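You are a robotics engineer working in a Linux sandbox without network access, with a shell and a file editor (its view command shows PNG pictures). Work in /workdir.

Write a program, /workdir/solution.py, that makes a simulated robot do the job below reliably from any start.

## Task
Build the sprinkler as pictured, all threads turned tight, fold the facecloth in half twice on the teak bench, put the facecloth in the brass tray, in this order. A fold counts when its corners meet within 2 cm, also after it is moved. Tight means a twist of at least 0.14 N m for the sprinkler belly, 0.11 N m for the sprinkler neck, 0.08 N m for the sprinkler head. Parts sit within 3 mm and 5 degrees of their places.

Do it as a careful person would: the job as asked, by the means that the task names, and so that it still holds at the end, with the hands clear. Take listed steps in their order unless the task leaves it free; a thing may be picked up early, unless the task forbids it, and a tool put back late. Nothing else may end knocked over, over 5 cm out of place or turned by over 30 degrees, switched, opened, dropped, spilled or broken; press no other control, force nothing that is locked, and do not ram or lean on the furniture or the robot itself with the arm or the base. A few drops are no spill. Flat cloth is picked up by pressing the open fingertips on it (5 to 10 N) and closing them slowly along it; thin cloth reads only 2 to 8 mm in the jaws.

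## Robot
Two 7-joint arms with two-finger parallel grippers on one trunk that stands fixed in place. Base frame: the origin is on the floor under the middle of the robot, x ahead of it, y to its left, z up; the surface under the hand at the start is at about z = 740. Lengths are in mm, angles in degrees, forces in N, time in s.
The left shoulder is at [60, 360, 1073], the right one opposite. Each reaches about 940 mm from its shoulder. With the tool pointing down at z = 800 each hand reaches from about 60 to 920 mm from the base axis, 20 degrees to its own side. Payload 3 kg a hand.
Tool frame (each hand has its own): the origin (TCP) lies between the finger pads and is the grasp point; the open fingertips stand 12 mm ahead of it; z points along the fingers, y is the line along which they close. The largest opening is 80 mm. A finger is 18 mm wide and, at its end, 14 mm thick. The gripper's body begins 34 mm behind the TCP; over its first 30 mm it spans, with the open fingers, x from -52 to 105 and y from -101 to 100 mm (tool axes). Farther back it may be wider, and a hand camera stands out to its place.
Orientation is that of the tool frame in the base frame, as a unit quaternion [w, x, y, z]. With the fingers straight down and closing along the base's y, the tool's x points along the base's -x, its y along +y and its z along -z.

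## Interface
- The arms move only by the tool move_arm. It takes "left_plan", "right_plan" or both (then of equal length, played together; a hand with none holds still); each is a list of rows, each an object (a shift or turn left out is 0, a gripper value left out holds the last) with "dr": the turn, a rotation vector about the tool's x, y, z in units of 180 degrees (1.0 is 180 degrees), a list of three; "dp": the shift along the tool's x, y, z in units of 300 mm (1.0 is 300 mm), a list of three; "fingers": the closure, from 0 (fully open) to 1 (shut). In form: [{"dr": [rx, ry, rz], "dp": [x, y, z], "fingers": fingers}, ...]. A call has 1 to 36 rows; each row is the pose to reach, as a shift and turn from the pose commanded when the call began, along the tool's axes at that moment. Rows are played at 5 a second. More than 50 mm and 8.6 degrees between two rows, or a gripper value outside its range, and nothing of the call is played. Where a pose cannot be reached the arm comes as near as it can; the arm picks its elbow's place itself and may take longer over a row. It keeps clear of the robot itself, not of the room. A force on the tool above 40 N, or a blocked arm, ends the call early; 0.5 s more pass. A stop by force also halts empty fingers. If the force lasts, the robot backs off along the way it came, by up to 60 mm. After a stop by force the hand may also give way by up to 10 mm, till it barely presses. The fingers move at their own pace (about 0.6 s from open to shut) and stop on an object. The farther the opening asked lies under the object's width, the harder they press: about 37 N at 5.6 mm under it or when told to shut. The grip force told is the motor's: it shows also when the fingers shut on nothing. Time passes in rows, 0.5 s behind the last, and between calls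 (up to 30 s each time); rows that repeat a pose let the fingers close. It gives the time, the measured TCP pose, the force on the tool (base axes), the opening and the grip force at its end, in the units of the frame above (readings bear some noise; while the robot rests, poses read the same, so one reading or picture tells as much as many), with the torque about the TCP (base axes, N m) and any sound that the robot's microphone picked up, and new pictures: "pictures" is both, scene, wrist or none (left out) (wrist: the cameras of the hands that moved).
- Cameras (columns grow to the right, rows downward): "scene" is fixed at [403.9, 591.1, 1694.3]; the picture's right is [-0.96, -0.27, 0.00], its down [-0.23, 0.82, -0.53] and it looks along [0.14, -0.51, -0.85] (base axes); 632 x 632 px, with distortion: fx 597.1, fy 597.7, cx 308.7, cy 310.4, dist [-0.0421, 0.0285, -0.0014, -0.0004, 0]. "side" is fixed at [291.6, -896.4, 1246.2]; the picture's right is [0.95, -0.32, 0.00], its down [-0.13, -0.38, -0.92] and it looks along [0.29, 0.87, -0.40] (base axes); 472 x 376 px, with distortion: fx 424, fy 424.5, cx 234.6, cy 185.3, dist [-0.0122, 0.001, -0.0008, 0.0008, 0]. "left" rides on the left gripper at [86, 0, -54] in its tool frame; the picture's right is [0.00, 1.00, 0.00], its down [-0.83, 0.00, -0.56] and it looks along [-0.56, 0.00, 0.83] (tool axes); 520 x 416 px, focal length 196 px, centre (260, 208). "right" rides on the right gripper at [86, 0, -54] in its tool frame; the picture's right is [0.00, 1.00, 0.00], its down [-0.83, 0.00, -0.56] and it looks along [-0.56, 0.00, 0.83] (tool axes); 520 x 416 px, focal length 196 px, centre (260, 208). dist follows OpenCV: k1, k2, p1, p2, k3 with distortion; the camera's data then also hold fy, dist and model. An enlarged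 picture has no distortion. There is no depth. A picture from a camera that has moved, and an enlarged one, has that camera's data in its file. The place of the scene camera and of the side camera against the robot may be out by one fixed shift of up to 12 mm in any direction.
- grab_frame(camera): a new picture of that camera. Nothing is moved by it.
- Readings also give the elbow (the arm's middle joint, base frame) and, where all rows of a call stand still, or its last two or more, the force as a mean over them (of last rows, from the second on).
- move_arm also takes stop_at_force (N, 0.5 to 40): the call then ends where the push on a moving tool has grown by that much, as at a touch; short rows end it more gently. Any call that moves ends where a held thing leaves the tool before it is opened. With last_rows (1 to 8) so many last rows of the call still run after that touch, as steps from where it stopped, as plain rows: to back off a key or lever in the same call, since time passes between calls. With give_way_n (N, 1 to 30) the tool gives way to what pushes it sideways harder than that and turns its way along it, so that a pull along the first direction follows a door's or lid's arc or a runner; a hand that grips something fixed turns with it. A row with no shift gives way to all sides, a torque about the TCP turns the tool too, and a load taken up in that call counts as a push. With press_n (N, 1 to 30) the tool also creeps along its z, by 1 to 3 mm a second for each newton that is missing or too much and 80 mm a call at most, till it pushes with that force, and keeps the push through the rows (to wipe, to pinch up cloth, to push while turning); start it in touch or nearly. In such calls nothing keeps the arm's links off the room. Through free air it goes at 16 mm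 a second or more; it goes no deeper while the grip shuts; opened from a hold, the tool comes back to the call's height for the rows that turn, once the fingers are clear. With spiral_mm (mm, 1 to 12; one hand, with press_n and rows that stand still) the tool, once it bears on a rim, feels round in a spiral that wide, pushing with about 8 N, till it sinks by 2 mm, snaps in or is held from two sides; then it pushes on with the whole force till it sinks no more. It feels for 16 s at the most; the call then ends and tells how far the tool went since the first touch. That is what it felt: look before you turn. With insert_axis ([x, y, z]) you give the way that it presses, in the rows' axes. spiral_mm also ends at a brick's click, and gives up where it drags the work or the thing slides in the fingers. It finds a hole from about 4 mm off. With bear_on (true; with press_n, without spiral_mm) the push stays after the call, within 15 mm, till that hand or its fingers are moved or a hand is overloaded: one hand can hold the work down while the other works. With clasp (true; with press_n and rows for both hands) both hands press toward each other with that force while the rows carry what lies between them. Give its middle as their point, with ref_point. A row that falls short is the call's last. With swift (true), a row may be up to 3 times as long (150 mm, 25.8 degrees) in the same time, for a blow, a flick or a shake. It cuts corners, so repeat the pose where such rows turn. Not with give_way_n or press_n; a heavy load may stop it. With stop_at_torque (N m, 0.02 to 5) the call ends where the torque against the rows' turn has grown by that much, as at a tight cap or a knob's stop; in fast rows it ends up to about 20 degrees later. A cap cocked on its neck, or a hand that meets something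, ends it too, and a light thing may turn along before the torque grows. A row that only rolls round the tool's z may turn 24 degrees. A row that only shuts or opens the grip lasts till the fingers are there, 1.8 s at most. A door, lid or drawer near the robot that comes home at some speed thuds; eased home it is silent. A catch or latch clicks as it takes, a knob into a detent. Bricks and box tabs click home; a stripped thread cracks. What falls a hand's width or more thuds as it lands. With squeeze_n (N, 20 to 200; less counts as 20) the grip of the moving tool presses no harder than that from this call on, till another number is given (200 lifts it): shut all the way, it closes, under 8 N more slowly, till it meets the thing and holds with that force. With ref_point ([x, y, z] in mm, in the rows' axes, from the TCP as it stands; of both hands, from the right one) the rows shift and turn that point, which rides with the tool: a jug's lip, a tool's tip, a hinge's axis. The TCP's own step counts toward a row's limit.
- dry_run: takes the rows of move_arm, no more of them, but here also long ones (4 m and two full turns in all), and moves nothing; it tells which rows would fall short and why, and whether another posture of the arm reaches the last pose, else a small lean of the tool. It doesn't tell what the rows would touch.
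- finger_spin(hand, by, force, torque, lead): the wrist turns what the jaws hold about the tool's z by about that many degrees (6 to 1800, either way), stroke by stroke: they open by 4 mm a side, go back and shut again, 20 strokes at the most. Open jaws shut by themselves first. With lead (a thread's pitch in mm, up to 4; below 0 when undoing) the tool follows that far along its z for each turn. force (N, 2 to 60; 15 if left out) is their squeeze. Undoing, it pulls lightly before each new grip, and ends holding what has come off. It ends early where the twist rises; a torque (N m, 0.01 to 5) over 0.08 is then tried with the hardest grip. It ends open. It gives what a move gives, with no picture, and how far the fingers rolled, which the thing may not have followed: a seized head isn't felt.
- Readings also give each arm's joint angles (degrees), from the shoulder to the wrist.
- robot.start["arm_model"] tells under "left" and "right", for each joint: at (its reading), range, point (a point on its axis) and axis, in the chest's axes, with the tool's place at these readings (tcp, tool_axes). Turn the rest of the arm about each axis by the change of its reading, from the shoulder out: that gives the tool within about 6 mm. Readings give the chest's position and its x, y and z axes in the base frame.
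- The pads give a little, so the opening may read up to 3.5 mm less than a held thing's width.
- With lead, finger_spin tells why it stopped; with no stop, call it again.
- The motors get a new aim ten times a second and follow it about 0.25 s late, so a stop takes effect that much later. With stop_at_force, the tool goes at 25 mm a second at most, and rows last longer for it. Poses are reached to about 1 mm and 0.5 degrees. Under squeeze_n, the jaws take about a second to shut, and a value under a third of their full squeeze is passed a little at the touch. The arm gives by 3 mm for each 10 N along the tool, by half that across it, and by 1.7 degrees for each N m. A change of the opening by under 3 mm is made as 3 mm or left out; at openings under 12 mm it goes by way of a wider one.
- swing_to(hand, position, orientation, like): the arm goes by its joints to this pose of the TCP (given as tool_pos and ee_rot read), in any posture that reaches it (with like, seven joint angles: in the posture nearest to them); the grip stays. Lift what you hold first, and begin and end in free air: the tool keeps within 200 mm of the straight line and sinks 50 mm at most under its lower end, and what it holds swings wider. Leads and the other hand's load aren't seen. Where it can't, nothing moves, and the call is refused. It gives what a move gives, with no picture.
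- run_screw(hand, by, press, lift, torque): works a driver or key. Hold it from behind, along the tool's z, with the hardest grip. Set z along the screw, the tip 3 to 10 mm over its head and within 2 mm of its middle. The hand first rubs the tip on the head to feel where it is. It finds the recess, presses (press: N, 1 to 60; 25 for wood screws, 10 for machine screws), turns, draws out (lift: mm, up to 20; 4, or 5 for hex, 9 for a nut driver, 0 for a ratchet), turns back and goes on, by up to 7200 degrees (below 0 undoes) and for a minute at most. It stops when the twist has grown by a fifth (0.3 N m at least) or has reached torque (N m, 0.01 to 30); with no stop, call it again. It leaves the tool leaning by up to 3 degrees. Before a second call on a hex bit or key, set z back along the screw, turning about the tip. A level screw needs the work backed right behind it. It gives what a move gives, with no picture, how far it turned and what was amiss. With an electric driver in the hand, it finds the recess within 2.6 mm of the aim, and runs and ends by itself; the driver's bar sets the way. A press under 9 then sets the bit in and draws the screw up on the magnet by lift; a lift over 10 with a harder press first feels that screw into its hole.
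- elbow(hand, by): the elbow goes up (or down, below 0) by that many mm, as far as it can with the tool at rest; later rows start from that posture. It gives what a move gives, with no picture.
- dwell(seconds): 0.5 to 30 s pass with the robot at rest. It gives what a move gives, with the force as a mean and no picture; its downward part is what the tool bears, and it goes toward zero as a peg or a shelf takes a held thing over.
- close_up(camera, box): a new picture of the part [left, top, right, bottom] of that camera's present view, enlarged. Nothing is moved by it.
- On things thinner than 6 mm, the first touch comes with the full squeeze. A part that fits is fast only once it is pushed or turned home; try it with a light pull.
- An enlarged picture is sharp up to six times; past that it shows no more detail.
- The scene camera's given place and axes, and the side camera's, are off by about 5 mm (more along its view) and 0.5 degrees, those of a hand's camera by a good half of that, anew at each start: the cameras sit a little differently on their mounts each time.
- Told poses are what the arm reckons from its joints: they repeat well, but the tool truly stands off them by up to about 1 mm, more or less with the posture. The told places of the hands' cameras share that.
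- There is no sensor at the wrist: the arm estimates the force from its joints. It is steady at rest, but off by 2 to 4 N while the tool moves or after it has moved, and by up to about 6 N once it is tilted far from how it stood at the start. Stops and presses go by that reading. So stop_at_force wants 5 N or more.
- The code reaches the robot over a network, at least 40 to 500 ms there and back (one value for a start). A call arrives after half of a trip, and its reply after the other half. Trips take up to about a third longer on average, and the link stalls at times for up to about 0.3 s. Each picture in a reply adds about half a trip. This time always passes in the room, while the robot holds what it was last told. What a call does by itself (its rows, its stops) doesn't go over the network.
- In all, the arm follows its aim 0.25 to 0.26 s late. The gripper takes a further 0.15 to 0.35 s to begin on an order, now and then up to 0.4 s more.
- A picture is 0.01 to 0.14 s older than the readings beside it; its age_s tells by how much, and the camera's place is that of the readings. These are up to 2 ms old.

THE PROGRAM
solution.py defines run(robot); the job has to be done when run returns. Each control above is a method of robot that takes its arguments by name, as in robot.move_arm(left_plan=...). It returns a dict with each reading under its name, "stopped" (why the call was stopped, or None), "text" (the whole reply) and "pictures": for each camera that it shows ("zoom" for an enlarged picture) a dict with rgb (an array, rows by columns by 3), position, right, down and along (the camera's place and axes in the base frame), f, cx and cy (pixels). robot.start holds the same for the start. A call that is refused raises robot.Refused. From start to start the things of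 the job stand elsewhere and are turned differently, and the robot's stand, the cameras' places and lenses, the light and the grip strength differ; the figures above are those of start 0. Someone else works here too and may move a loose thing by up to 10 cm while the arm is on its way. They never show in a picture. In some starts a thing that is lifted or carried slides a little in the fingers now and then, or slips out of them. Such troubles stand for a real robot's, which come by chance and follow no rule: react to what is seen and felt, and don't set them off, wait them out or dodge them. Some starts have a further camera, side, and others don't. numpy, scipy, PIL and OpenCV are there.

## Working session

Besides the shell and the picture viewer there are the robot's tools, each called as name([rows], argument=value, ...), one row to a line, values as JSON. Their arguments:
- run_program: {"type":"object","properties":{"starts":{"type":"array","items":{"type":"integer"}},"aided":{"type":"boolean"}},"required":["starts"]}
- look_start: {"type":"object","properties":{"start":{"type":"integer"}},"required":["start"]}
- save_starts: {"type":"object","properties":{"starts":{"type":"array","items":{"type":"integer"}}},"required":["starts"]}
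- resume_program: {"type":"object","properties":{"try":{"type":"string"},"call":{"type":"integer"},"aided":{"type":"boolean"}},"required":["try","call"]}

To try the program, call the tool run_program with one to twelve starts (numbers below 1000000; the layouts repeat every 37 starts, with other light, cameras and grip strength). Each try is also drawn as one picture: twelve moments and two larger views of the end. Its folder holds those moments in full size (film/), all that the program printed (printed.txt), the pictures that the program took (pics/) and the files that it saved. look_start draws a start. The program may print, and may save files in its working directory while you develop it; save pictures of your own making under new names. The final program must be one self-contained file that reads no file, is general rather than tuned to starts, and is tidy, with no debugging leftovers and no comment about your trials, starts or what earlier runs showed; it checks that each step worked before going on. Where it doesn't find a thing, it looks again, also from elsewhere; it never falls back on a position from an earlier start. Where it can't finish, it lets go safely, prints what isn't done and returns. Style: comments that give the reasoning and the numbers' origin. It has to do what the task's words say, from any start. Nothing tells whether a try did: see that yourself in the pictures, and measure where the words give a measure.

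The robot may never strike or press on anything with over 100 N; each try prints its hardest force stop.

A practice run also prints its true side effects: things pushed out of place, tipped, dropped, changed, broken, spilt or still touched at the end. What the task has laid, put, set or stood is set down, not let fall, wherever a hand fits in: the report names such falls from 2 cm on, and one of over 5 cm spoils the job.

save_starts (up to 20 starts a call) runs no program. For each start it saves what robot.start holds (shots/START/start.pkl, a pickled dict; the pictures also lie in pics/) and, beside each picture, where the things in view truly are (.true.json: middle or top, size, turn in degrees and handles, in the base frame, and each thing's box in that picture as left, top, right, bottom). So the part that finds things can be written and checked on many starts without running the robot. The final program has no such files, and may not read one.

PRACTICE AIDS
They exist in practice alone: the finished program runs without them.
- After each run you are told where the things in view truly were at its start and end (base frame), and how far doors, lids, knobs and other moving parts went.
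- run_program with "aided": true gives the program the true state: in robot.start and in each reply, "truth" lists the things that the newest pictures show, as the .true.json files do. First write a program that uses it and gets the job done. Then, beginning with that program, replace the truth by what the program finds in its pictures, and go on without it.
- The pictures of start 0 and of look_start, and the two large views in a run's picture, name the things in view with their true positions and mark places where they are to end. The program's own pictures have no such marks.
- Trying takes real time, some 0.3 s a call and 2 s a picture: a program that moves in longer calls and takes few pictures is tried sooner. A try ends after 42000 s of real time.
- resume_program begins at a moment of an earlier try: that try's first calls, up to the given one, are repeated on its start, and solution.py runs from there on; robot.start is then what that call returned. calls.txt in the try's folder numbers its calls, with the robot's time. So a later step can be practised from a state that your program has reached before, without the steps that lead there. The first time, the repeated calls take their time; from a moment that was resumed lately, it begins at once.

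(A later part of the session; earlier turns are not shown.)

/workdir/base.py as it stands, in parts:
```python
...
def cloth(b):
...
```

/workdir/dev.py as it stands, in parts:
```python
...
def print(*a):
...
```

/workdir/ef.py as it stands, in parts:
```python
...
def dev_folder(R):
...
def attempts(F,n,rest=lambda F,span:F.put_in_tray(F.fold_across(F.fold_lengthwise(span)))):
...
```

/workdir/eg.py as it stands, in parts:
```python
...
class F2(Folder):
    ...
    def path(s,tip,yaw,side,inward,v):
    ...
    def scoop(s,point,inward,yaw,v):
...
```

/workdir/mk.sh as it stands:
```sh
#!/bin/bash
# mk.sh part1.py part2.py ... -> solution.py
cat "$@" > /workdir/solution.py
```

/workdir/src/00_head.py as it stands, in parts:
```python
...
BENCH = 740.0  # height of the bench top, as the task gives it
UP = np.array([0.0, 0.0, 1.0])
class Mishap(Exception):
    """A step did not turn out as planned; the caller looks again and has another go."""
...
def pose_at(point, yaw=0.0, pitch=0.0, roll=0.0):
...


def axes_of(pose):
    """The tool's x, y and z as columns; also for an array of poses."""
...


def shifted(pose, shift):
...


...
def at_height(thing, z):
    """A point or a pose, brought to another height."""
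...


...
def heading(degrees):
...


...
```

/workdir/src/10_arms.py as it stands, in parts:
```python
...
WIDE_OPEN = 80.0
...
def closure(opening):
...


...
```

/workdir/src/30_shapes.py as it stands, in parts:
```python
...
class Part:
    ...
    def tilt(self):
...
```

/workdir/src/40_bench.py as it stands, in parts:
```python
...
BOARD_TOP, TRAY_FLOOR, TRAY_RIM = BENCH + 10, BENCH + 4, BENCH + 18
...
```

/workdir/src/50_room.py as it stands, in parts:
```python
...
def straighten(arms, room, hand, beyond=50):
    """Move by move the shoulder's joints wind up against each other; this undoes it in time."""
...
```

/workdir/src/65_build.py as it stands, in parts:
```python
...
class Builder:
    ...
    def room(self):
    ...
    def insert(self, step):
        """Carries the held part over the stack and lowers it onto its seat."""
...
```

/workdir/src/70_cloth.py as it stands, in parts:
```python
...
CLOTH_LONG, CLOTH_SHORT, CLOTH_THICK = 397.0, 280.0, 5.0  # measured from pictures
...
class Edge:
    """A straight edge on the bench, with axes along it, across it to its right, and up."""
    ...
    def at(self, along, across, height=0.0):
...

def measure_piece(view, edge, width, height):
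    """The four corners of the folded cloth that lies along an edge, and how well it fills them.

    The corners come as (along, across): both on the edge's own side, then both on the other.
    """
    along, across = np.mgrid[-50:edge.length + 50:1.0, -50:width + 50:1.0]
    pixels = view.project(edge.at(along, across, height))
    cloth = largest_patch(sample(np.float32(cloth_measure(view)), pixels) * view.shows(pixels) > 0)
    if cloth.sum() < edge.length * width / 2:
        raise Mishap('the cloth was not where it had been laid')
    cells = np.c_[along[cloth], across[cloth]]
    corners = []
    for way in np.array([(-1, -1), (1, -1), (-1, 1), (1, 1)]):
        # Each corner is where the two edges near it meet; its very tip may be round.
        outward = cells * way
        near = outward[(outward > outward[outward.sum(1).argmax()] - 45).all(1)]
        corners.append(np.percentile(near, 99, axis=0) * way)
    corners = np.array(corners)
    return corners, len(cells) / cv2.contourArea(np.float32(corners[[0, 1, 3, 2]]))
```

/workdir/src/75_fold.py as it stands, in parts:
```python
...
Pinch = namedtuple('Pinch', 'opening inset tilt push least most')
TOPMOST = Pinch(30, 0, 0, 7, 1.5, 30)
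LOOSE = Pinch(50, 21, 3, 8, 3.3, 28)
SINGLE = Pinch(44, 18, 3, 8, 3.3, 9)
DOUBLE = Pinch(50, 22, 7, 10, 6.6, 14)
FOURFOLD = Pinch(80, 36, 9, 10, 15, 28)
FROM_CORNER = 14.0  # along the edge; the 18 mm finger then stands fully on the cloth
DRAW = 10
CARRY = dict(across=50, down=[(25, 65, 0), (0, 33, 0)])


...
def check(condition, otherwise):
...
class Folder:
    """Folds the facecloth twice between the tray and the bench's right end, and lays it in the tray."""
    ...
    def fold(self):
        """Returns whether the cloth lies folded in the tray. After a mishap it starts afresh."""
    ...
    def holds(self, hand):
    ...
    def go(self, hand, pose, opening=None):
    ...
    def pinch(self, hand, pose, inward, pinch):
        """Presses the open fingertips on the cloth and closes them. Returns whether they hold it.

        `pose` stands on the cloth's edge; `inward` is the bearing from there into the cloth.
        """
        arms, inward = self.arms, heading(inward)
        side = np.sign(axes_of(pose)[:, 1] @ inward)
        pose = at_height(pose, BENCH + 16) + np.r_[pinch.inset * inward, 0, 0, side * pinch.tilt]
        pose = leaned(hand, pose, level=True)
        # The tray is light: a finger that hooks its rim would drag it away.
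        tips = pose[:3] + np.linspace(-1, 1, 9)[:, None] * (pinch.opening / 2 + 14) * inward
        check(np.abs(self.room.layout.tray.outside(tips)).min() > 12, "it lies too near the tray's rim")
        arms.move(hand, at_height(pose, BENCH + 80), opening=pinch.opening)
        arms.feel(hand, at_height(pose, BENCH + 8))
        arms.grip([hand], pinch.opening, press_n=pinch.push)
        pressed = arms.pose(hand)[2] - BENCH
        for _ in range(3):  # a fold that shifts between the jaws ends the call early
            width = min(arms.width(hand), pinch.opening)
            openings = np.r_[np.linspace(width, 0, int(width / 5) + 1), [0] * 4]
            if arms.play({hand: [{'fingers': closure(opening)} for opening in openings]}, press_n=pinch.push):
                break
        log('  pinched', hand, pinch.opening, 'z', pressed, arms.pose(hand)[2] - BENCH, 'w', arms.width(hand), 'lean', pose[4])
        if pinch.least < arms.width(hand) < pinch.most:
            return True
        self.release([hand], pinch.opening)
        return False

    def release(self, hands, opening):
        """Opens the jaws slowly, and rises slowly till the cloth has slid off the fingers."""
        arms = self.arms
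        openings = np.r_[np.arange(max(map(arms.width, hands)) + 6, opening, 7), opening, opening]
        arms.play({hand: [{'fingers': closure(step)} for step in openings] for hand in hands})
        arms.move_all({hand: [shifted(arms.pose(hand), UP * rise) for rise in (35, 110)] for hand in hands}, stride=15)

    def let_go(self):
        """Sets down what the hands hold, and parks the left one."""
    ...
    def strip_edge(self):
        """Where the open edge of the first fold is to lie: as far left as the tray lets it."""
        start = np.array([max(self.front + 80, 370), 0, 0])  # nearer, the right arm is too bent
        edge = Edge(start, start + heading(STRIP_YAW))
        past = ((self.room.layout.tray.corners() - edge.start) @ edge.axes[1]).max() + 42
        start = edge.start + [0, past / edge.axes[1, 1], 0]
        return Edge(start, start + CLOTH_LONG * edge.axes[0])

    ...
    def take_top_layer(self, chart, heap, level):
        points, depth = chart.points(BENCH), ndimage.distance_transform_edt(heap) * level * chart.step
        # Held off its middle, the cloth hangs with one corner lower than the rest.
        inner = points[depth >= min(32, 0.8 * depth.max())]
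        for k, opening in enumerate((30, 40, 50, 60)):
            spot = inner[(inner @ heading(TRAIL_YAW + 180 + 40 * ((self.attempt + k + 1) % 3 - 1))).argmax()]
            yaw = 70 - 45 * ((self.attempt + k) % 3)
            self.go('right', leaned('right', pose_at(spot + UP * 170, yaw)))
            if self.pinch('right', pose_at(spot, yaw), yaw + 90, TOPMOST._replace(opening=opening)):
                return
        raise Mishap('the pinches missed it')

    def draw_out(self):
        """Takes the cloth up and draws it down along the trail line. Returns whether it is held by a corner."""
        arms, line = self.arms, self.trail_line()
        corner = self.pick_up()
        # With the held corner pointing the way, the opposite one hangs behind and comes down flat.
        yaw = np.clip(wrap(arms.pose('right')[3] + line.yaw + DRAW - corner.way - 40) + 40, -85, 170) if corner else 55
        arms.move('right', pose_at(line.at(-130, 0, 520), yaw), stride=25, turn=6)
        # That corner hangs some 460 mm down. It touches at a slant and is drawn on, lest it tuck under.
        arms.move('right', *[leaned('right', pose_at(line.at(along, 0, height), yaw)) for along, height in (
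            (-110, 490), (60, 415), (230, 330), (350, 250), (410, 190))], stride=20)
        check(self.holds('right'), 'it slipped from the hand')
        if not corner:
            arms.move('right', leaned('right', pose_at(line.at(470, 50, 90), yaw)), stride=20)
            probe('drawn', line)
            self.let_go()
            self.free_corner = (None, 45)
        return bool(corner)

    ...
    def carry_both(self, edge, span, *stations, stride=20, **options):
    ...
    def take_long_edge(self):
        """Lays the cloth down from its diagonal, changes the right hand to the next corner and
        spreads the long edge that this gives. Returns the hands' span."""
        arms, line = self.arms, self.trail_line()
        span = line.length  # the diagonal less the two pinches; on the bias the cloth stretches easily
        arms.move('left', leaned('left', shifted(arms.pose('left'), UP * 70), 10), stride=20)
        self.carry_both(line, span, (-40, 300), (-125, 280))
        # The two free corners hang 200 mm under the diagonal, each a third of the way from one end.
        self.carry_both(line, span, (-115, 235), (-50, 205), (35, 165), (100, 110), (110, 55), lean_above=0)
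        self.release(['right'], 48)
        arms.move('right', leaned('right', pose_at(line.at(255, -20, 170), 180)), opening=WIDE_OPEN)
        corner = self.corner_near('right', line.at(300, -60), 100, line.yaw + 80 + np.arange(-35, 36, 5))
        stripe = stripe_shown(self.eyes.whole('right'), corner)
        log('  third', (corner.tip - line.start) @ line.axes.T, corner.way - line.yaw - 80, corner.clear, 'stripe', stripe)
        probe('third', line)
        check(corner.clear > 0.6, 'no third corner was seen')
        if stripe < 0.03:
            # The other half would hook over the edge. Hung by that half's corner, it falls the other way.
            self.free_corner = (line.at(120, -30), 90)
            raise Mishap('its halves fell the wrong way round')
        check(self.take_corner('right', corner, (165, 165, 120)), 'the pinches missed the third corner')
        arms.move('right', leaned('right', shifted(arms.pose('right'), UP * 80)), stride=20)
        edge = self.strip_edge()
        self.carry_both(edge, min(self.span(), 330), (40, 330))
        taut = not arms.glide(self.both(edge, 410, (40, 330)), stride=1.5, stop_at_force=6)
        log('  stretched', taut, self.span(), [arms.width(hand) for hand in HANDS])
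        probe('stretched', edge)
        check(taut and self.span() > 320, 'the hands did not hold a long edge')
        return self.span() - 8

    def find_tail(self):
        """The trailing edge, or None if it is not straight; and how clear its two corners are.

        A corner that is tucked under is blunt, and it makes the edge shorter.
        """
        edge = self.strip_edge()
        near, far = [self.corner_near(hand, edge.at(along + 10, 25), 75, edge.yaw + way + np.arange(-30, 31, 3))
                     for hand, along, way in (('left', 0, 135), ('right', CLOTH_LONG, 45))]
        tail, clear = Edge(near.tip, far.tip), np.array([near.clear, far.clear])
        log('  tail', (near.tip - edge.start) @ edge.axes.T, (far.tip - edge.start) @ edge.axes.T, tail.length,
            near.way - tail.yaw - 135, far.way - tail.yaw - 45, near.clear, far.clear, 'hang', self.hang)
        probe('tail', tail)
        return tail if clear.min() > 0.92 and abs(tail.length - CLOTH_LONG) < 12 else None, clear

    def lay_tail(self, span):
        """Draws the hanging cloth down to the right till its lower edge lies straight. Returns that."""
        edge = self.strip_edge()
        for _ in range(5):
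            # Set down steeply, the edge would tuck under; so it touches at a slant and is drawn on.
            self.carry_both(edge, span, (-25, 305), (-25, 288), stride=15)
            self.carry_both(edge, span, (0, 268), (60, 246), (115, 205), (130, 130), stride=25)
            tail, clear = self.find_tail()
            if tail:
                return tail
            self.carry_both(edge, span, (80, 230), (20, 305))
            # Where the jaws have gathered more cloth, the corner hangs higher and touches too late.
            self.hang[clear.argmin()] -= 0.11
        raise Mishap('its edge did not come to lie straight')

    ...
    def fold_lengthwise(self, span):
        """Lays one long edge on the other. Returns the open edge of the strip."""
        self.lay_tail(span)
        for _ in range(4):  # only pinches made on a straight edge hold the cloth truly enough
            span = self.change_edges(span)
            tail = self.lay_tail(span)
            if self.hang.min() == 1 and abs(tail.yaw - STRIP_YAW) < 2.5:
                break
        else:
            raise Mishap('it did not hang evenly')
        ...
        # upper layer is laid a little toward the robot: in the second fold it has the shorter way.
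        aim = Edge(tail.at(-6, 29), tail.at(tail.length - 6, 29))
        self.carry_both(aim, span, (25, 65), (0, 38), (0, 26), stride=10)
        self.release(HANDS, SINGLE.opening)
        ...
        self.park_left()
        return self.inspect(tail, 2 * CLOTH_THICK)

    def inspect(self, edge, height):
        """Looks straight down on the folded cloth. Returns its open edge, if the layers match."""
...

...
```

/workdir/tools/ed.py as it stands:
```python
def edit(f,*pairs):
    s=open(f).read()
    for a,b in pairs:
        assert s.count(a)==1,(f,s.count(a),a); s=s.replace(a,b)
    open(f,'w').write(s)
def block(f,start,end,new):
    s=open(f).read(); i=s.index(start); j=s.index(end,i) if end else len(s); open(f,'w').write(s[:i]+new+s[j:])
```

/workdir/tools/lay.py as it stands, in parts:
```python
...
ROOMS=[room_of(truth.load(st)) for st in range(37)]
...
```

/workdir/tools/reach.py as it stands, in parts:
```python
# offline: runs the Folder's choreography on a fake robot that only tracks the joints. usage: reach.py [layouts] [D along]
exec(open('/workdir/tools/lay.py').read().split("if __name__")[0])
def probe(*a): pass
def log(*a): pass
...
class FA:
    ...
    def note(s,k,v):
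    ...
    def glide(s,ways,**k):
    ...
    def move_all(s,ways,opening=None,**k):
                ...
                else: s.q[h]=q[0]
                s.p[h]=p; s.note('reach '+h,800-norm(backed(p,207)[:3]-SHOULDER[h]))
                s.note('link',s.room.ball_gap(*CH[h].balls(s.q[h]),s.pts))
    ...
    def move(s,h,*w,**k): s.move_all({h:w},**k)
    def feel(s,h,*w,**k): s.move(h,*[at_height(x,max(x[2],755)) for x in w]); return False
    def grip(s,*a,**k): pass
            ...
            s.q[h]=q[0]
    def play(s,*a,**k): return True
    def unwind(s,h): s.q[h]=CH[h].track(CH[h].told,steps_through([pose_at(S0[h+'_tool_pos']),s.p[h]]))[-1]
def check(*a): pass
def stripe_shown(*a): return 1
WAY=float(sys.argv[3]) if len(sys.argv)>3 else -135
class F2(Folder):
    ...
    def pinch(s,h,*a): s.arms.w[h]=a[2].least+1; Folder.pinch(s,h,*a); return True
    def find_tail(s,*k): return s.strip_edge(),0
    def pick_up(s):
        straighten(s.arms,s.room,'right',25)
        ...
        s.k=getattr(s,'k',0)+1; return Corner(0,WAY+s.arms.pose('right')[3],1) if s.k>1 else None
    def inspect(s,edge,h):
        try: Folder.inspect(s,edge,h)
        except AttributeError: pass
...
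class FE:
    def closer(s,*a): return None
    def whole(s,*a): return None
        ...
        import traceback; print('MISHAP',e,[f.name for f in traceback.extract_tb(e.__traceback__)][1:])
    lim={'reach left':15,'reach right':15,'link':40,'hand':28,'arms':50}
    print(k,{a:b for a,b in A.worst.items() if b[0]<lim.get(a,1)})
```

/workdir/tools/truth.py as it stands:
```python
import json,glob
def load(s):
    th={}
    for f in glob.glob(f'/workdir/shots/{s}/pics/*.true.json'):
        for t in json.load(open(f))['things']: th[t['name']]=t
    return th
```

```bash
cd /workdir && cat > /tmp/ed1.py <<'EOF'
import sys; sys.path.insert(0,'/workdir/tools')
from ed import *
f='/workdir/src/75_fold.py'
edit(f,
("""TOPMOST = Pinch(30, 0, 0, 7, 1.5, 30)
""","""TOPMOST = Pinch(40, 0, 0, 7, 1.5, 30)
"""),
("""DOUBLE = Pinch(50, 22, 7, 10, 6.6, 14)
FOURFOLD = Pinch(80, 36, 9, 10, 15, 28)
""",""),
("""DRAW = 10
CARRY = dict(across=50, down=[(25, 65, 0), (0, 33, 0)])
""","""NEAR_FINGER, FAR_FINGER = 1, -1  # of the right hand, as it stands across the folded cloth


class Scoop:
    \"\"\"A grasp of all layers at the end of the folded cloth that does not shift them on each other.

    The inner fingertip stands still on the pile. The outer finger slides along the bench and turns
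    the end up against it; to keep that finger down, the hand tilts as the jaws begin to close.
    \"\"\"
    ACROSS = 24.0  # from the open edge: the nearer to the corners, the better they stay together

    def __init__(self, layers, opening):
        self.pile = 4 * layers + 0.5  # a layer is about 4 mm thick under a finger
        self.inset = opening - 5  # of the inner fingertip; the outer one starts beside the edge
        self.openings = np.linspace(opening, self.pile + 0.5, int((opening - self.pile - 0.5) / 3.5) + 1)
        self.tilts = np.degrees(np.arcsin(self.pile / (np.maximum(self.openings, 0.6 * opening) + 14)))
        # A layer reads 3.7 mm in the jaws, and half as much again if it is doubled there.
        self.least, self.most = 3.7 * layers - 1.8, 5.5 * layers + 2

    def pose(self, edge, along, height, finger, step=-1, tilt=1.0):
        \"\"\"The pose that has this fingertip there, at a step of the closing and a share of its tilt.\"\"\"
        pose = pose_at((0, 0, 0), edge.yaw + 90, 0, finger * tilt * self.tilts[step])
        tip = axes_of(pose) @ [0, finger * self.openings[step] / 2, 12]
        return shifted(pose, edge.at(along, self.ACROSS, height) - tip)

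    def poses(self, edge, along, height, finger, tilt=1.0):
        return np.array([self.pose(edge, along, height, finger, step, tilt) for step in range(len(self.openings))])


DOUBLE, FOURFOLD = Scoop(2, 50), Scoop(4, 66)
TUNE = dict(land=41, aside=0, high=22, tilt=0.0)
"""),
("line.yaw + DRAW - corner.way - 40","line.yaw + 10 - corner.way - 40"),
("""        arms.feel(hand, at_height(pose, BENCH + 8))
""","""        arms.feel(hand, shifted(pose, UP * pinch.opening / 2 * np.sin(np.radians(pinch.tilt))))
"""),
("""        arms.move_all({hand: [shifted(arms.pose(hand), UP * rise) for rise in (35, 110)] for hand in hands}, stride=15)
""","""        arms.glide({hand: [shifted(arms.pose(hand), UP * rise) for rise in (35, 110)] for hand in hands}, stride=15)
"""),
("enumerate((30, 40, 50, 60))","enumerate((40, 40, 50, 60))"),
("""        self.release(['right'], 48)
        arms.move('right', leaned""","""        self.release(['right'], 48)
        straighten(arms, self.room, 'right', 60)  # wound up, the arm would come to meet the left one
        arms.move('right', leaned"""),
("clear.min() > 0.92 and","clear.min() > 0.945 and"),
("""            self.carry_both(edge, span, (0, 268), (60, 246), (115, 205), (130, 130), stride=25)
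""","""            drawn = 115 + 25 * (self.hang.min() < 1)  # a lower hand must go farther to draw as much
            self.carry_both(edge, span, (0, 268), (60, 246), (drawn, 205), (drawn + 15, 130), stride=25)
"""),
("aim = Edge(tail.at(-6, 29), tail.at(tail.length - 6, 29))","aim = Edge(tail.at(-6, 29), tail.at(tail.length - 6, 37))"),
)
block(f,"    def inspect(self","",'''    def inspect(self, edge, layers, floor=0.0):
        """Looks straight down on the folded cloth. Returns its open edge, if the layers match."""
        length, width = 2 * CLOTH_LONG / layers, CLOTH_SHORT / 2
        self.arms.move('right', pose_at(edge.at(length / 4 + 100, width / 2, 190), edge.yaw + 90, 10), opening=WIDE_OPEN)
        view = self.eyes.closer('right', edge.at([-40, length + 40], [[-40], [width + 40]]).reshape(-1, 3))
        corners, full = measure_piece(view, edge, length, width, floor + layers * CLOTH_THICK)
        lengths, widths = corners[[1, 3], 0] - corners[[0, 2], 0], corners[2:, 1] - corners[:2, 1]
        log('  piece', corners, full, 'L', lengths, 'W', widths)
        probe('piece', edge)
        # A layer that lies off its place makes the outline longer or wider by about as much.
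        check(np.abs(lengths - length).max() < 20 and np.abs(widths - width).max() < 15 and full > 0.93,
              'its layers did not match')
        return Edge(edge.at(*corners[0]), edge.at(*corners[1]))

    def scoop_up(self, scoop, edge, along, finger):
        """Scoops with the inner fingertip this far along an edge. Returns whether all layers are held."""
        arms, poses = self.arms, scoop.poses(edge, along, scoop.pile, finger)
        arms.move('right', shifted(poses[0], UP * 60), opening=scoop.openings[0])
        arms.feel('right', shifted(poses[0], UP))
        arms.grip(['right'], scoop.openings[0], press_n=10)
        poses += arms.pose('right') - poses[0]
        # The jaws are slower than the arm, so their orders run a row ahead.
        openings = np.r_[scoop.openings[1:], scoop.pile - 3.5, scoop.pile - 7.5, [0] * 4]
        rows = arms.rows('right', np.vstack([poses[:1], poses, poses[[-1] * 4]]))
        if not arms.play({'right': [{**row, 'fingers': closure(opening)} for row, opening in zip(rows, openings)]},
                         press_n=10):
            arms.grip(['right'], 0)
        log('  pinched right', scoop.openings[0], 'z', poses[0][2] - BENCH, arms.pose('right')[2] - poses[-1][2], 'w', arms.width('right'))
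        probe('scooped', edge)
        if scoop.least < arms.width('right') < scoop.most:
            return True
        self.let_down(scoop, scoop.poses(edge, along, scoop.pile + 5, finger))
        return False

    def let_down(self, scoop, poses):
        """Goes through the poses of a scoop backward, which lays the end flat again, and rises."""
        arms, poses = self.arms, poses[::-1]
        arms.move('right', poses[0], stride=12)
        rows = arms.rows('right', np.vstack([poses[:1], poses, poses[-1:]]))
        openings = np.r_[scoop.openings[-2::-1], [scoop.openings[0]] * 3]
        arms.play({'right': [{**row, 'fingers': closure(opening)} for row, opening in zip(rows, openings)]})
        arms.move('right', shifted(poses[-1], UP * 35), pose_at(poses[-1][:3] + UP * 100, poses[-1][3]), stride=15)

    def fold_across(self, strip):
        """Lays the strip's far end on its near end. Returns the open edge of the pad."""
        for _ in range(3):
            if self.scoop_up(DOUBLE, strip, strip.length - DOUBLE.inset, NEAR_FINGER):
                break
            strip = self.inspect(strip, 2)
        else:
            raise Mishap('the scoops missed a layer')
        # The end goes over in an arch, a little lower than would pull at the fold.
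        self.arms.move('right', DOUBLE.pose(strip, strip.length - DOUBLE.inset - 15, 48, NEAR_FINGER),
                       DOUBLE.pose(strip, strip.length / 2, 138, FAR_FINGER, tilt=0), stride=12)
        probe('arch', strip)
        pad = Edge(strip.at(0, TUNE['aside']), strip.at(CLOTH_LONG / 2, TUNE['aside']))
        self.arms.move('right', DOUBLE.pose(pad, TUNE['land'] + 30, 63, FAR_FINGER, tilt=TUNE['tilt']), stride=12)
        check(self.holds('right'), 'it slipped from the hand')
        self.let_down(DOUBLE, DOUBLE.poses(pad, TUNE['land'], TUNE['high'], FAR_FINGER, tilt=TUNE['tilt']))
        return self.inspect(pad, 4)

    def find_tray(self):
        layout = self.room.layout
        straighten(self.arms, self.room, 'right', 25)
        self.go('right', pose_at(at_height(layout.tray.centre, 1060) + [0, -80, 0], 70), WIDE_OPEN)
        layout.tray = find_tray([self.eyes.whole('right')])
        return layout.tray

    def put_in_tray(self, pad):
        """Takes the pad by its open end, which keeps the corners together, and lays it in the tray."""
        tray, floor, inset = self.find_tray(), TRAY_FLOOR - BENCH, FOURFOLD.inset
        self.go('right', pose_at(pad.at(150, 70, 190), pad.yaw + 90))
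        for _ in range(3):
            pad = self.inspect(pad, 4)
            if self.scoop_up(FOURFOLD, pad, inset, FAR_FINGER):
                break
        else:
            raise Mishap('the scoops missed a layer')

        def carry(edge, *stations, stride):
            self.arms.move('right', *[FOURFOLD.pose(edge, *station, FAR_FINGER) for station in stations], stride=stride)
            check(self.holds('right'), 'it slipped from the hand')

        # The far corner hangs 180 mm under the jaws; the pad is peeled off and laid on at a slant.
        carry(pad, (inset + 12, 55), (163, 182), (183, 222), stride=12)
        probe('lifted', pad)
        start = tray.centre + np.array([-pad.length, CLOTH_SHORT / 2]) / 2 @ tray.axes
        # Held off its middle, the pad hangs askew, and lands turned to the left by 14 degrees.
        line = Edge(start, start + heading(tray.yaw - 14))
        carry(line, (233, 242), (233, 212), stride=25)
        carry(line, (223, 182), (173, 142), stride=15)
        carry(line, (inset + 40, floor + 75), (inset + 25, floor + 50), stride=12)
        # The fingers stay off the tray's floor: they would drag the tray along.
        self.let_down(FOURFOLD, FOURFOLD.poses(line, inset, floor + FOURFOLD.pile + 5, FAR_FINGER))
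        self.inspect(Edge(start, start + tray.axes[0]), 4, floor)
''')
edit(f,("return self.inspect(tail, 2 * CLOTH_THICK)","return self.inspect(tail, 2)"))
edit('/workdir/src/70_cloth.py',("def measure_piece(view, edge, width, height):","def measure_piece(view, edge, length, width, height):"),
("np.mgrid[-50:edge.length + 50:1.0","np.mgrid[-50:length + 50:1.0"),("cloth.sum() < edge.length * width / 2","cloth.sum() < length * width / 2"))
edit('/workdir/tools/reach.py',
("""    def inspect(s,edge,h):
        try: Folder.inspect(s,edge,h)""","""    def scoop_up(s,sc,edge,along,finger):
        s.arms.w['right']=sc.least+1; Folder.scoop_up(s,sc,edge,along,finger); s.arms.move('right',*sc.poses(edge,along,sc.pile,finger)); return True
    def let_down(s,sc,P): s.arms.move('right',*P[::-1]); Folder.let_down(s,sc,P)
    def inspect(s,edge,*h):
        try: Folder.inspect(s,edge,*h)"""),
("    def play(s,*a,**k): return True","    def play(s,*a,**k): return True\n    def rows(s,*a): return []"),
("def find_tail(s,*k): return s.strip_edge(),0","def find_tail(s,*k):\n        e=s.strip_edge(); return Edge(e.at(TA,25),e.at(TA+397,25)),0"),
("WAY=float","TA=float(sys.argv[4]) if len(sys.argv)>4 else 0\nWAY=float"))
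EOF
python3 /tmp/ed1.py && time python3 tools/reach.py all 50 -135 2>&1 | cut -c1-330
```

```text
0 {}
1 {}
2 {}
3 {}
4 {}
5 {}
6 {}
7 {}
8 {}
9 {}
10 {}
11 {}
12 {}
13 {}
14 {}
15 {}
16 {}
17 {}
18 {}
19 {}
20 {}
21 {}
22 {}
23 {}
24 {}
25 {}
26 {}
27 {}
28 {}
29 {}
30 {}
31 {}
32 {}
33 {}
34 {}
35 {}
36 {}
real	0m23.347s
user	0m23.410s
sys	0m0.068s
```

```bash
cd /workdir && python3 - <<'EOF'
import sys; sys.path.insert(0,'tools')
from ed import *
edit('tools/reach.py',("s.p[h]=p; s.note('reach '+h","s.note('joint '+h,min((s.q[h]-CH[h].low).min(),(CH[h].high-s.q[h]).min())); s.p[h]=p; s.note('reach '+h"),
("'arms':50}","'arms':50,'joint left':8,'joint right':8}"))
EOF
python3 tools/reach.py all 50 -135 -25 2>&1 | grep -v '{}' | cut -c1-250 | head -12; echo; python3 tools/reach.py all 50 -135 35 2>&1 | grep -v '{}' | cut -c1-250 | head -12; python3 - <<'EOF'
exec(open('/workdir/tools/lay.py').read().split("if __name__")[0])
print(CH['right'].low,CH['right'].high); print(sorted(round(r.layout.front) for r in ROOMS))
EOF
```

```text
MISHAP there was no clear way ['put_in_tray', 'find_tray', 'straighten', 'travel']
4 {'joint right': (5, 'let_down/let_down', 590, 360, 1093, 364, -298, 774), 'FAIL right': (-412, 'inspect/inspect', 590, 360, 1093, 427, -358, 916), 'q': (0, [-29.0, 8.0, 29.0, 169.0, -46.0, 6.0, -25.0], [455.0, -380.0, 930.0, 70.0, 10.0, 0.0])}
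MISHAP there was no clear way ['put_in_tray', 'find_tray', 'straighten', 'travel']
6 {'FAIL right': (-416, 'inspect/inspect', 590, 360, 1093, 427, -310, 916), 'q': (0, [-22.0, 10.0, 31.0, 166.0, -45.0, 7.0, -17.0], [455.0, -332.0, 930.0, 70.0, 10.0, 0.0])}
8 {'joint right': (4, 'let_down/let_down', 590, 360, 1093, 345, -221, 809)}
10 {'joint right': (3, 'let_down/let_down', 590, 360, 1093, 345, -227, 809)}
11 {'joint right': (4, 'let_down/let_down', 590, 360, 1093, 354, -227, 792)}
MISHAP there was no clear way ['put_in_tray', 'find_tray', 'straighten', 'travel']
12 {'joint right': (6, 'inspect/inspect', 590, 360, 1093, 427, -342, 916), 'FAIL right': (-412, 'inspect/inspect', 590, 360, 1093, 427, -342, 916), 'q': (0, [-26.0, 9.0, 29.0, 168.0, -45.0, 6.0, -23.0], [455.0, -365.0, 930.0, 70.0, 10.0, 0.0])}
13 {'joint right': (7, 'let_down/let_down', 590, 360, 1093, 345, -180, 809)}
14 {'joint right': (6, 'let_down/let_down', 590, 360, 1093, 354, -207, 792)}
16 {'joint right': (6, 'let_down/let_down', 590, 360, 1093, 345, -205, 809)}

9 {'reach right': (-12, 'scoop_up/fold_across', 590, 360, 1093, 827, -360, 757), 'arms': (43, 'change_edges/fold_lengthwise', 501, -215, 840, 848, -342, 840), 'FAIL right': (-812, 'scoop_up/fold_across', 590, 360, 1093, 829, -360, 757), 'q': (0, [0.0
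22 {'reach right': (-12, 'scoop_up/fold_across', 590, 360, 1093, 827, -365, 757), 'FAIL right': (-812, 'scoop_up/fold_across', 590, 360, 1093, 829, -366, 757), 'q': (0, [-5.0, 76.0, 10.0, 36.0, -8.0, 75.0, -69.0], [824.0, -364.0, 758.0, 70.0, 0.0, 11
24 {'reach right': (-13, 'scoop_up/fold_across', 590, 360, 1093, 827, -394, 757), 'arms': (48, 'pinch/pinch', 495, -267, 757, 842, -393, 757), 'FAIL right': (-813, 'scoop_up/fold_across', 590, 360, 1093, 829, -394, 757), 'q': (0, [-7.0, 77.0, 10.0, 3
MISHAP there was no clear way ['put_in_tray', 'find_tray', 'straighten', 'travel']
28 {'reach right': (-14, 'scoop_up/fold_across', 590, 360, 1093, 827, -408, 757), 'FAIL right': (-814, 'scoop_up/fold_across', 590, 360, 1093, 829, -409, 757), 'q': (0, [-9.0, 89.0, 28.0, 17.0, -26.0, 86.0, -71.0], [605.0, -376.0, 930.0, 70.0, 10.0, 
[-164.  -99. -164.    6. -164.  -33. -209.] [164.  99. 164. 174. 164. 179. 119.]
[234, 234, 234, 234, 234, 234, 234, 234, 234, 234, 234, 284, 284, 284, 284, 284, 284, 284, 284, 284, 284, 284, 334, 334, 334, 334, 334, 334, 334, 334, 334, 334, 334, 384, 384, 384, 384]
```

```bash
cd /workdir && for d in runs/041_start*; do echo -n "$d: "; grep -h '  tail' $d/log.txt | sed -E 's/.*tail \[([-0-9.]+) .*\] \[([-0-9.]+) .*/\1/' | tr '\n' ' '; echo; done; python3 - <<'EOF'
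exec(open('/workdir/tools/lay.py').read().split("if __name__")[0])
for f in (234,284,334,384):
    print(f,[(k,*r.layout.tray.centre[:2].round().astype(int).tolist(),round(r.layout.tray.yaw)) for k,r in enumerate(ROOMS) if round(r.layout.front)==f], sorted({round(r.layout.wall-1295) for r in ROOMS if round(r.layout.front)==f}))
EOF
```

```text
runs/041_start10: 6.8 58.1 32.3 22.5 -11.9 22.5 1.7 0.78 -3.6 
runs/041_start11: -5 -4 -8.3 -2.9 -2.4 -3.6 
runs/041_start24: -7.9 -7.9 14.6 15.5 15.5 6.8 5.9 -4.1 
runs/041_start25: -8.4 -8.4 -5 0.26 -5.7 -5.7 -5.4 
runs/041_start28: -7.3 10.5 -11.3 -11 -7.9 -19 -19.9 0 -5.6 -1.3 -1.7 
runs/041_start3: 22.5 -13.6 -12.2 -5.6 4.4 4.9 2.1 
runs/041_start4: -8.1 -7.5 -4.6 6.5 
runs/041_start5: -11.8 -3.3 -3.3 0.01 6.4 6.4 -1.3 8.9 8.9 2.2 
234 [(5, 452, 57, 3), (11, 452, -3, 4), (14, 456, 7, -1), (15, 424, 50, -3), (16, 457, -3, -5), (17, 463, 32, 3), (23, 411, 95, 1), (25, 448, -40, 16), (26, 455, 68, 12), (30, 469, 102, 0), (32, 453, -14, -8)] [-517, -467, -417]
284 [(4, 462, -83, -1), (6, 488, -48, -3), (8, 524, -41, -4), (10, 525, -38, 1), (12, 496, -64, 9), (13, 504, -3, -9), (18, 477, -13, 3), (20, 489, 12, 20), (21, 480, 93, 0), (27, 448, 56, 1), (34, 500, -78, -20)] [-617, -567, -517, -467, -417]
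334 [(0, 544, -3, 12), (1, 532, 71, 1), (2, 535, 10, 15), (3, 544, -35, 18), (7, 499, 25, 4), (19, 561, 16, -2), (29, 564, 40, 10), (31, 550, 25, 16), (33, 539, 34, 3), (35, 529, 85, 7), (36, 546, 15, 10)] [-517, -467, -417]
384 [(9, 619, -31, 0), (22, 586, -40, -8), (24, 585, -97, -20), (28, 603, -103, -14)] [-567, -517]
```

```bash
cd /workdir && sed -i 's/max(self.front + 80, 370)/max(self.front + 75, 400)/' src/75_fold.py && python3 - <<'EOF'
exec(open('/workdir/tools/lay.py').read().split("if __name__")[0])
out=[]
for k,r in enumerate(ROOMS):
    F=Folder(None,None,r); e=F.strip_edge(); out.append((round(e.at(397,165)[1]-F.end),k,round(e.at(0,165)[0]-F.front),round(e.at(0,165)[1]-F.end)))
print(sorted(out))
EOF
for t in -20 12; do python3 tools/reach.py all 50 -135 $t 2>&1 | grep -v '{}' | cut -c1-200 | head -20; echo; done
```

```text
[(-19, 25, 110, 117), (-15, 11, 110, 121), (-5, 20, 60, 130), (-4, 26, 110, 132), (4, 0, 19, 140), (5, 14, 110, 140), (10, 2, 19, 146), (15, 6, 60, 151), (16, 3, 19, 152), (23, 23, 110, 159), (25, 17, 110, 161), (25, 36, 19, 161), (28, 13, 60, 164), (30, 31, 19, 166), (31, 10, 60, 167), (32, 12, 60, 168), (35, 18, 60, 171), (37, 8, 60, 173), (40, 15, 110, 176), (43, 35, 19, 179), (46, 5, 110, 182), (46, 32, 110, 182), (47, 22, 19, 183), (47, 27, 60, 183), (48, 21, 60, 183), (52, 33, 19, 188), (53, 16, 110, 189), (53, 30, 110, 188), (54, 28, 19, 190), (57, 29, 19, 192), (67, 4, 60, 203), (69, 24, 19, 204), (77, 7, 19, 212), (78, 34, 60, 214), (90, 1, 19, 225), (100, 19, 19, 236), (103, 9, 19, 239)]
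4 {'joint right': (6, 'let_down/let_down', 590, 360, 1093, 379, -304, 809)}
6 {'joint right': (7, 'let_down/let_down', 590, 360, 1093, 379, -256, 809)}
12 {'joint right': (6, 'let_down/let_down', 590, 360, 1093, 389, -292, 792)}
25 {'joint right': (5, 'let_down/let_down', 590, 360, 1093, 379, -290, 809)}

24 {'reach right': (14, 'scoop_up/fold_across', 590, 360, 1093, 801, -384, 757)}
28 {'reach right': (13, 'scoop_up/fold_across', 590, 360, 1093, 801, -399, 757)}
```

```bash
cd /workdir && sed -i 's/max(self.front + 75, 400)/max(self.front + 75, 395)/' src/75_fold.py && cat > e15.py <<'EOF'
@guarded
def run(R):
    F=dev_folder(R); attempts(F,3); F.let_go()
EOF
./mk.sh src/*.py dev.py ef.py e15.py && python3 -c "import solution"
```

```text
(no output)
```

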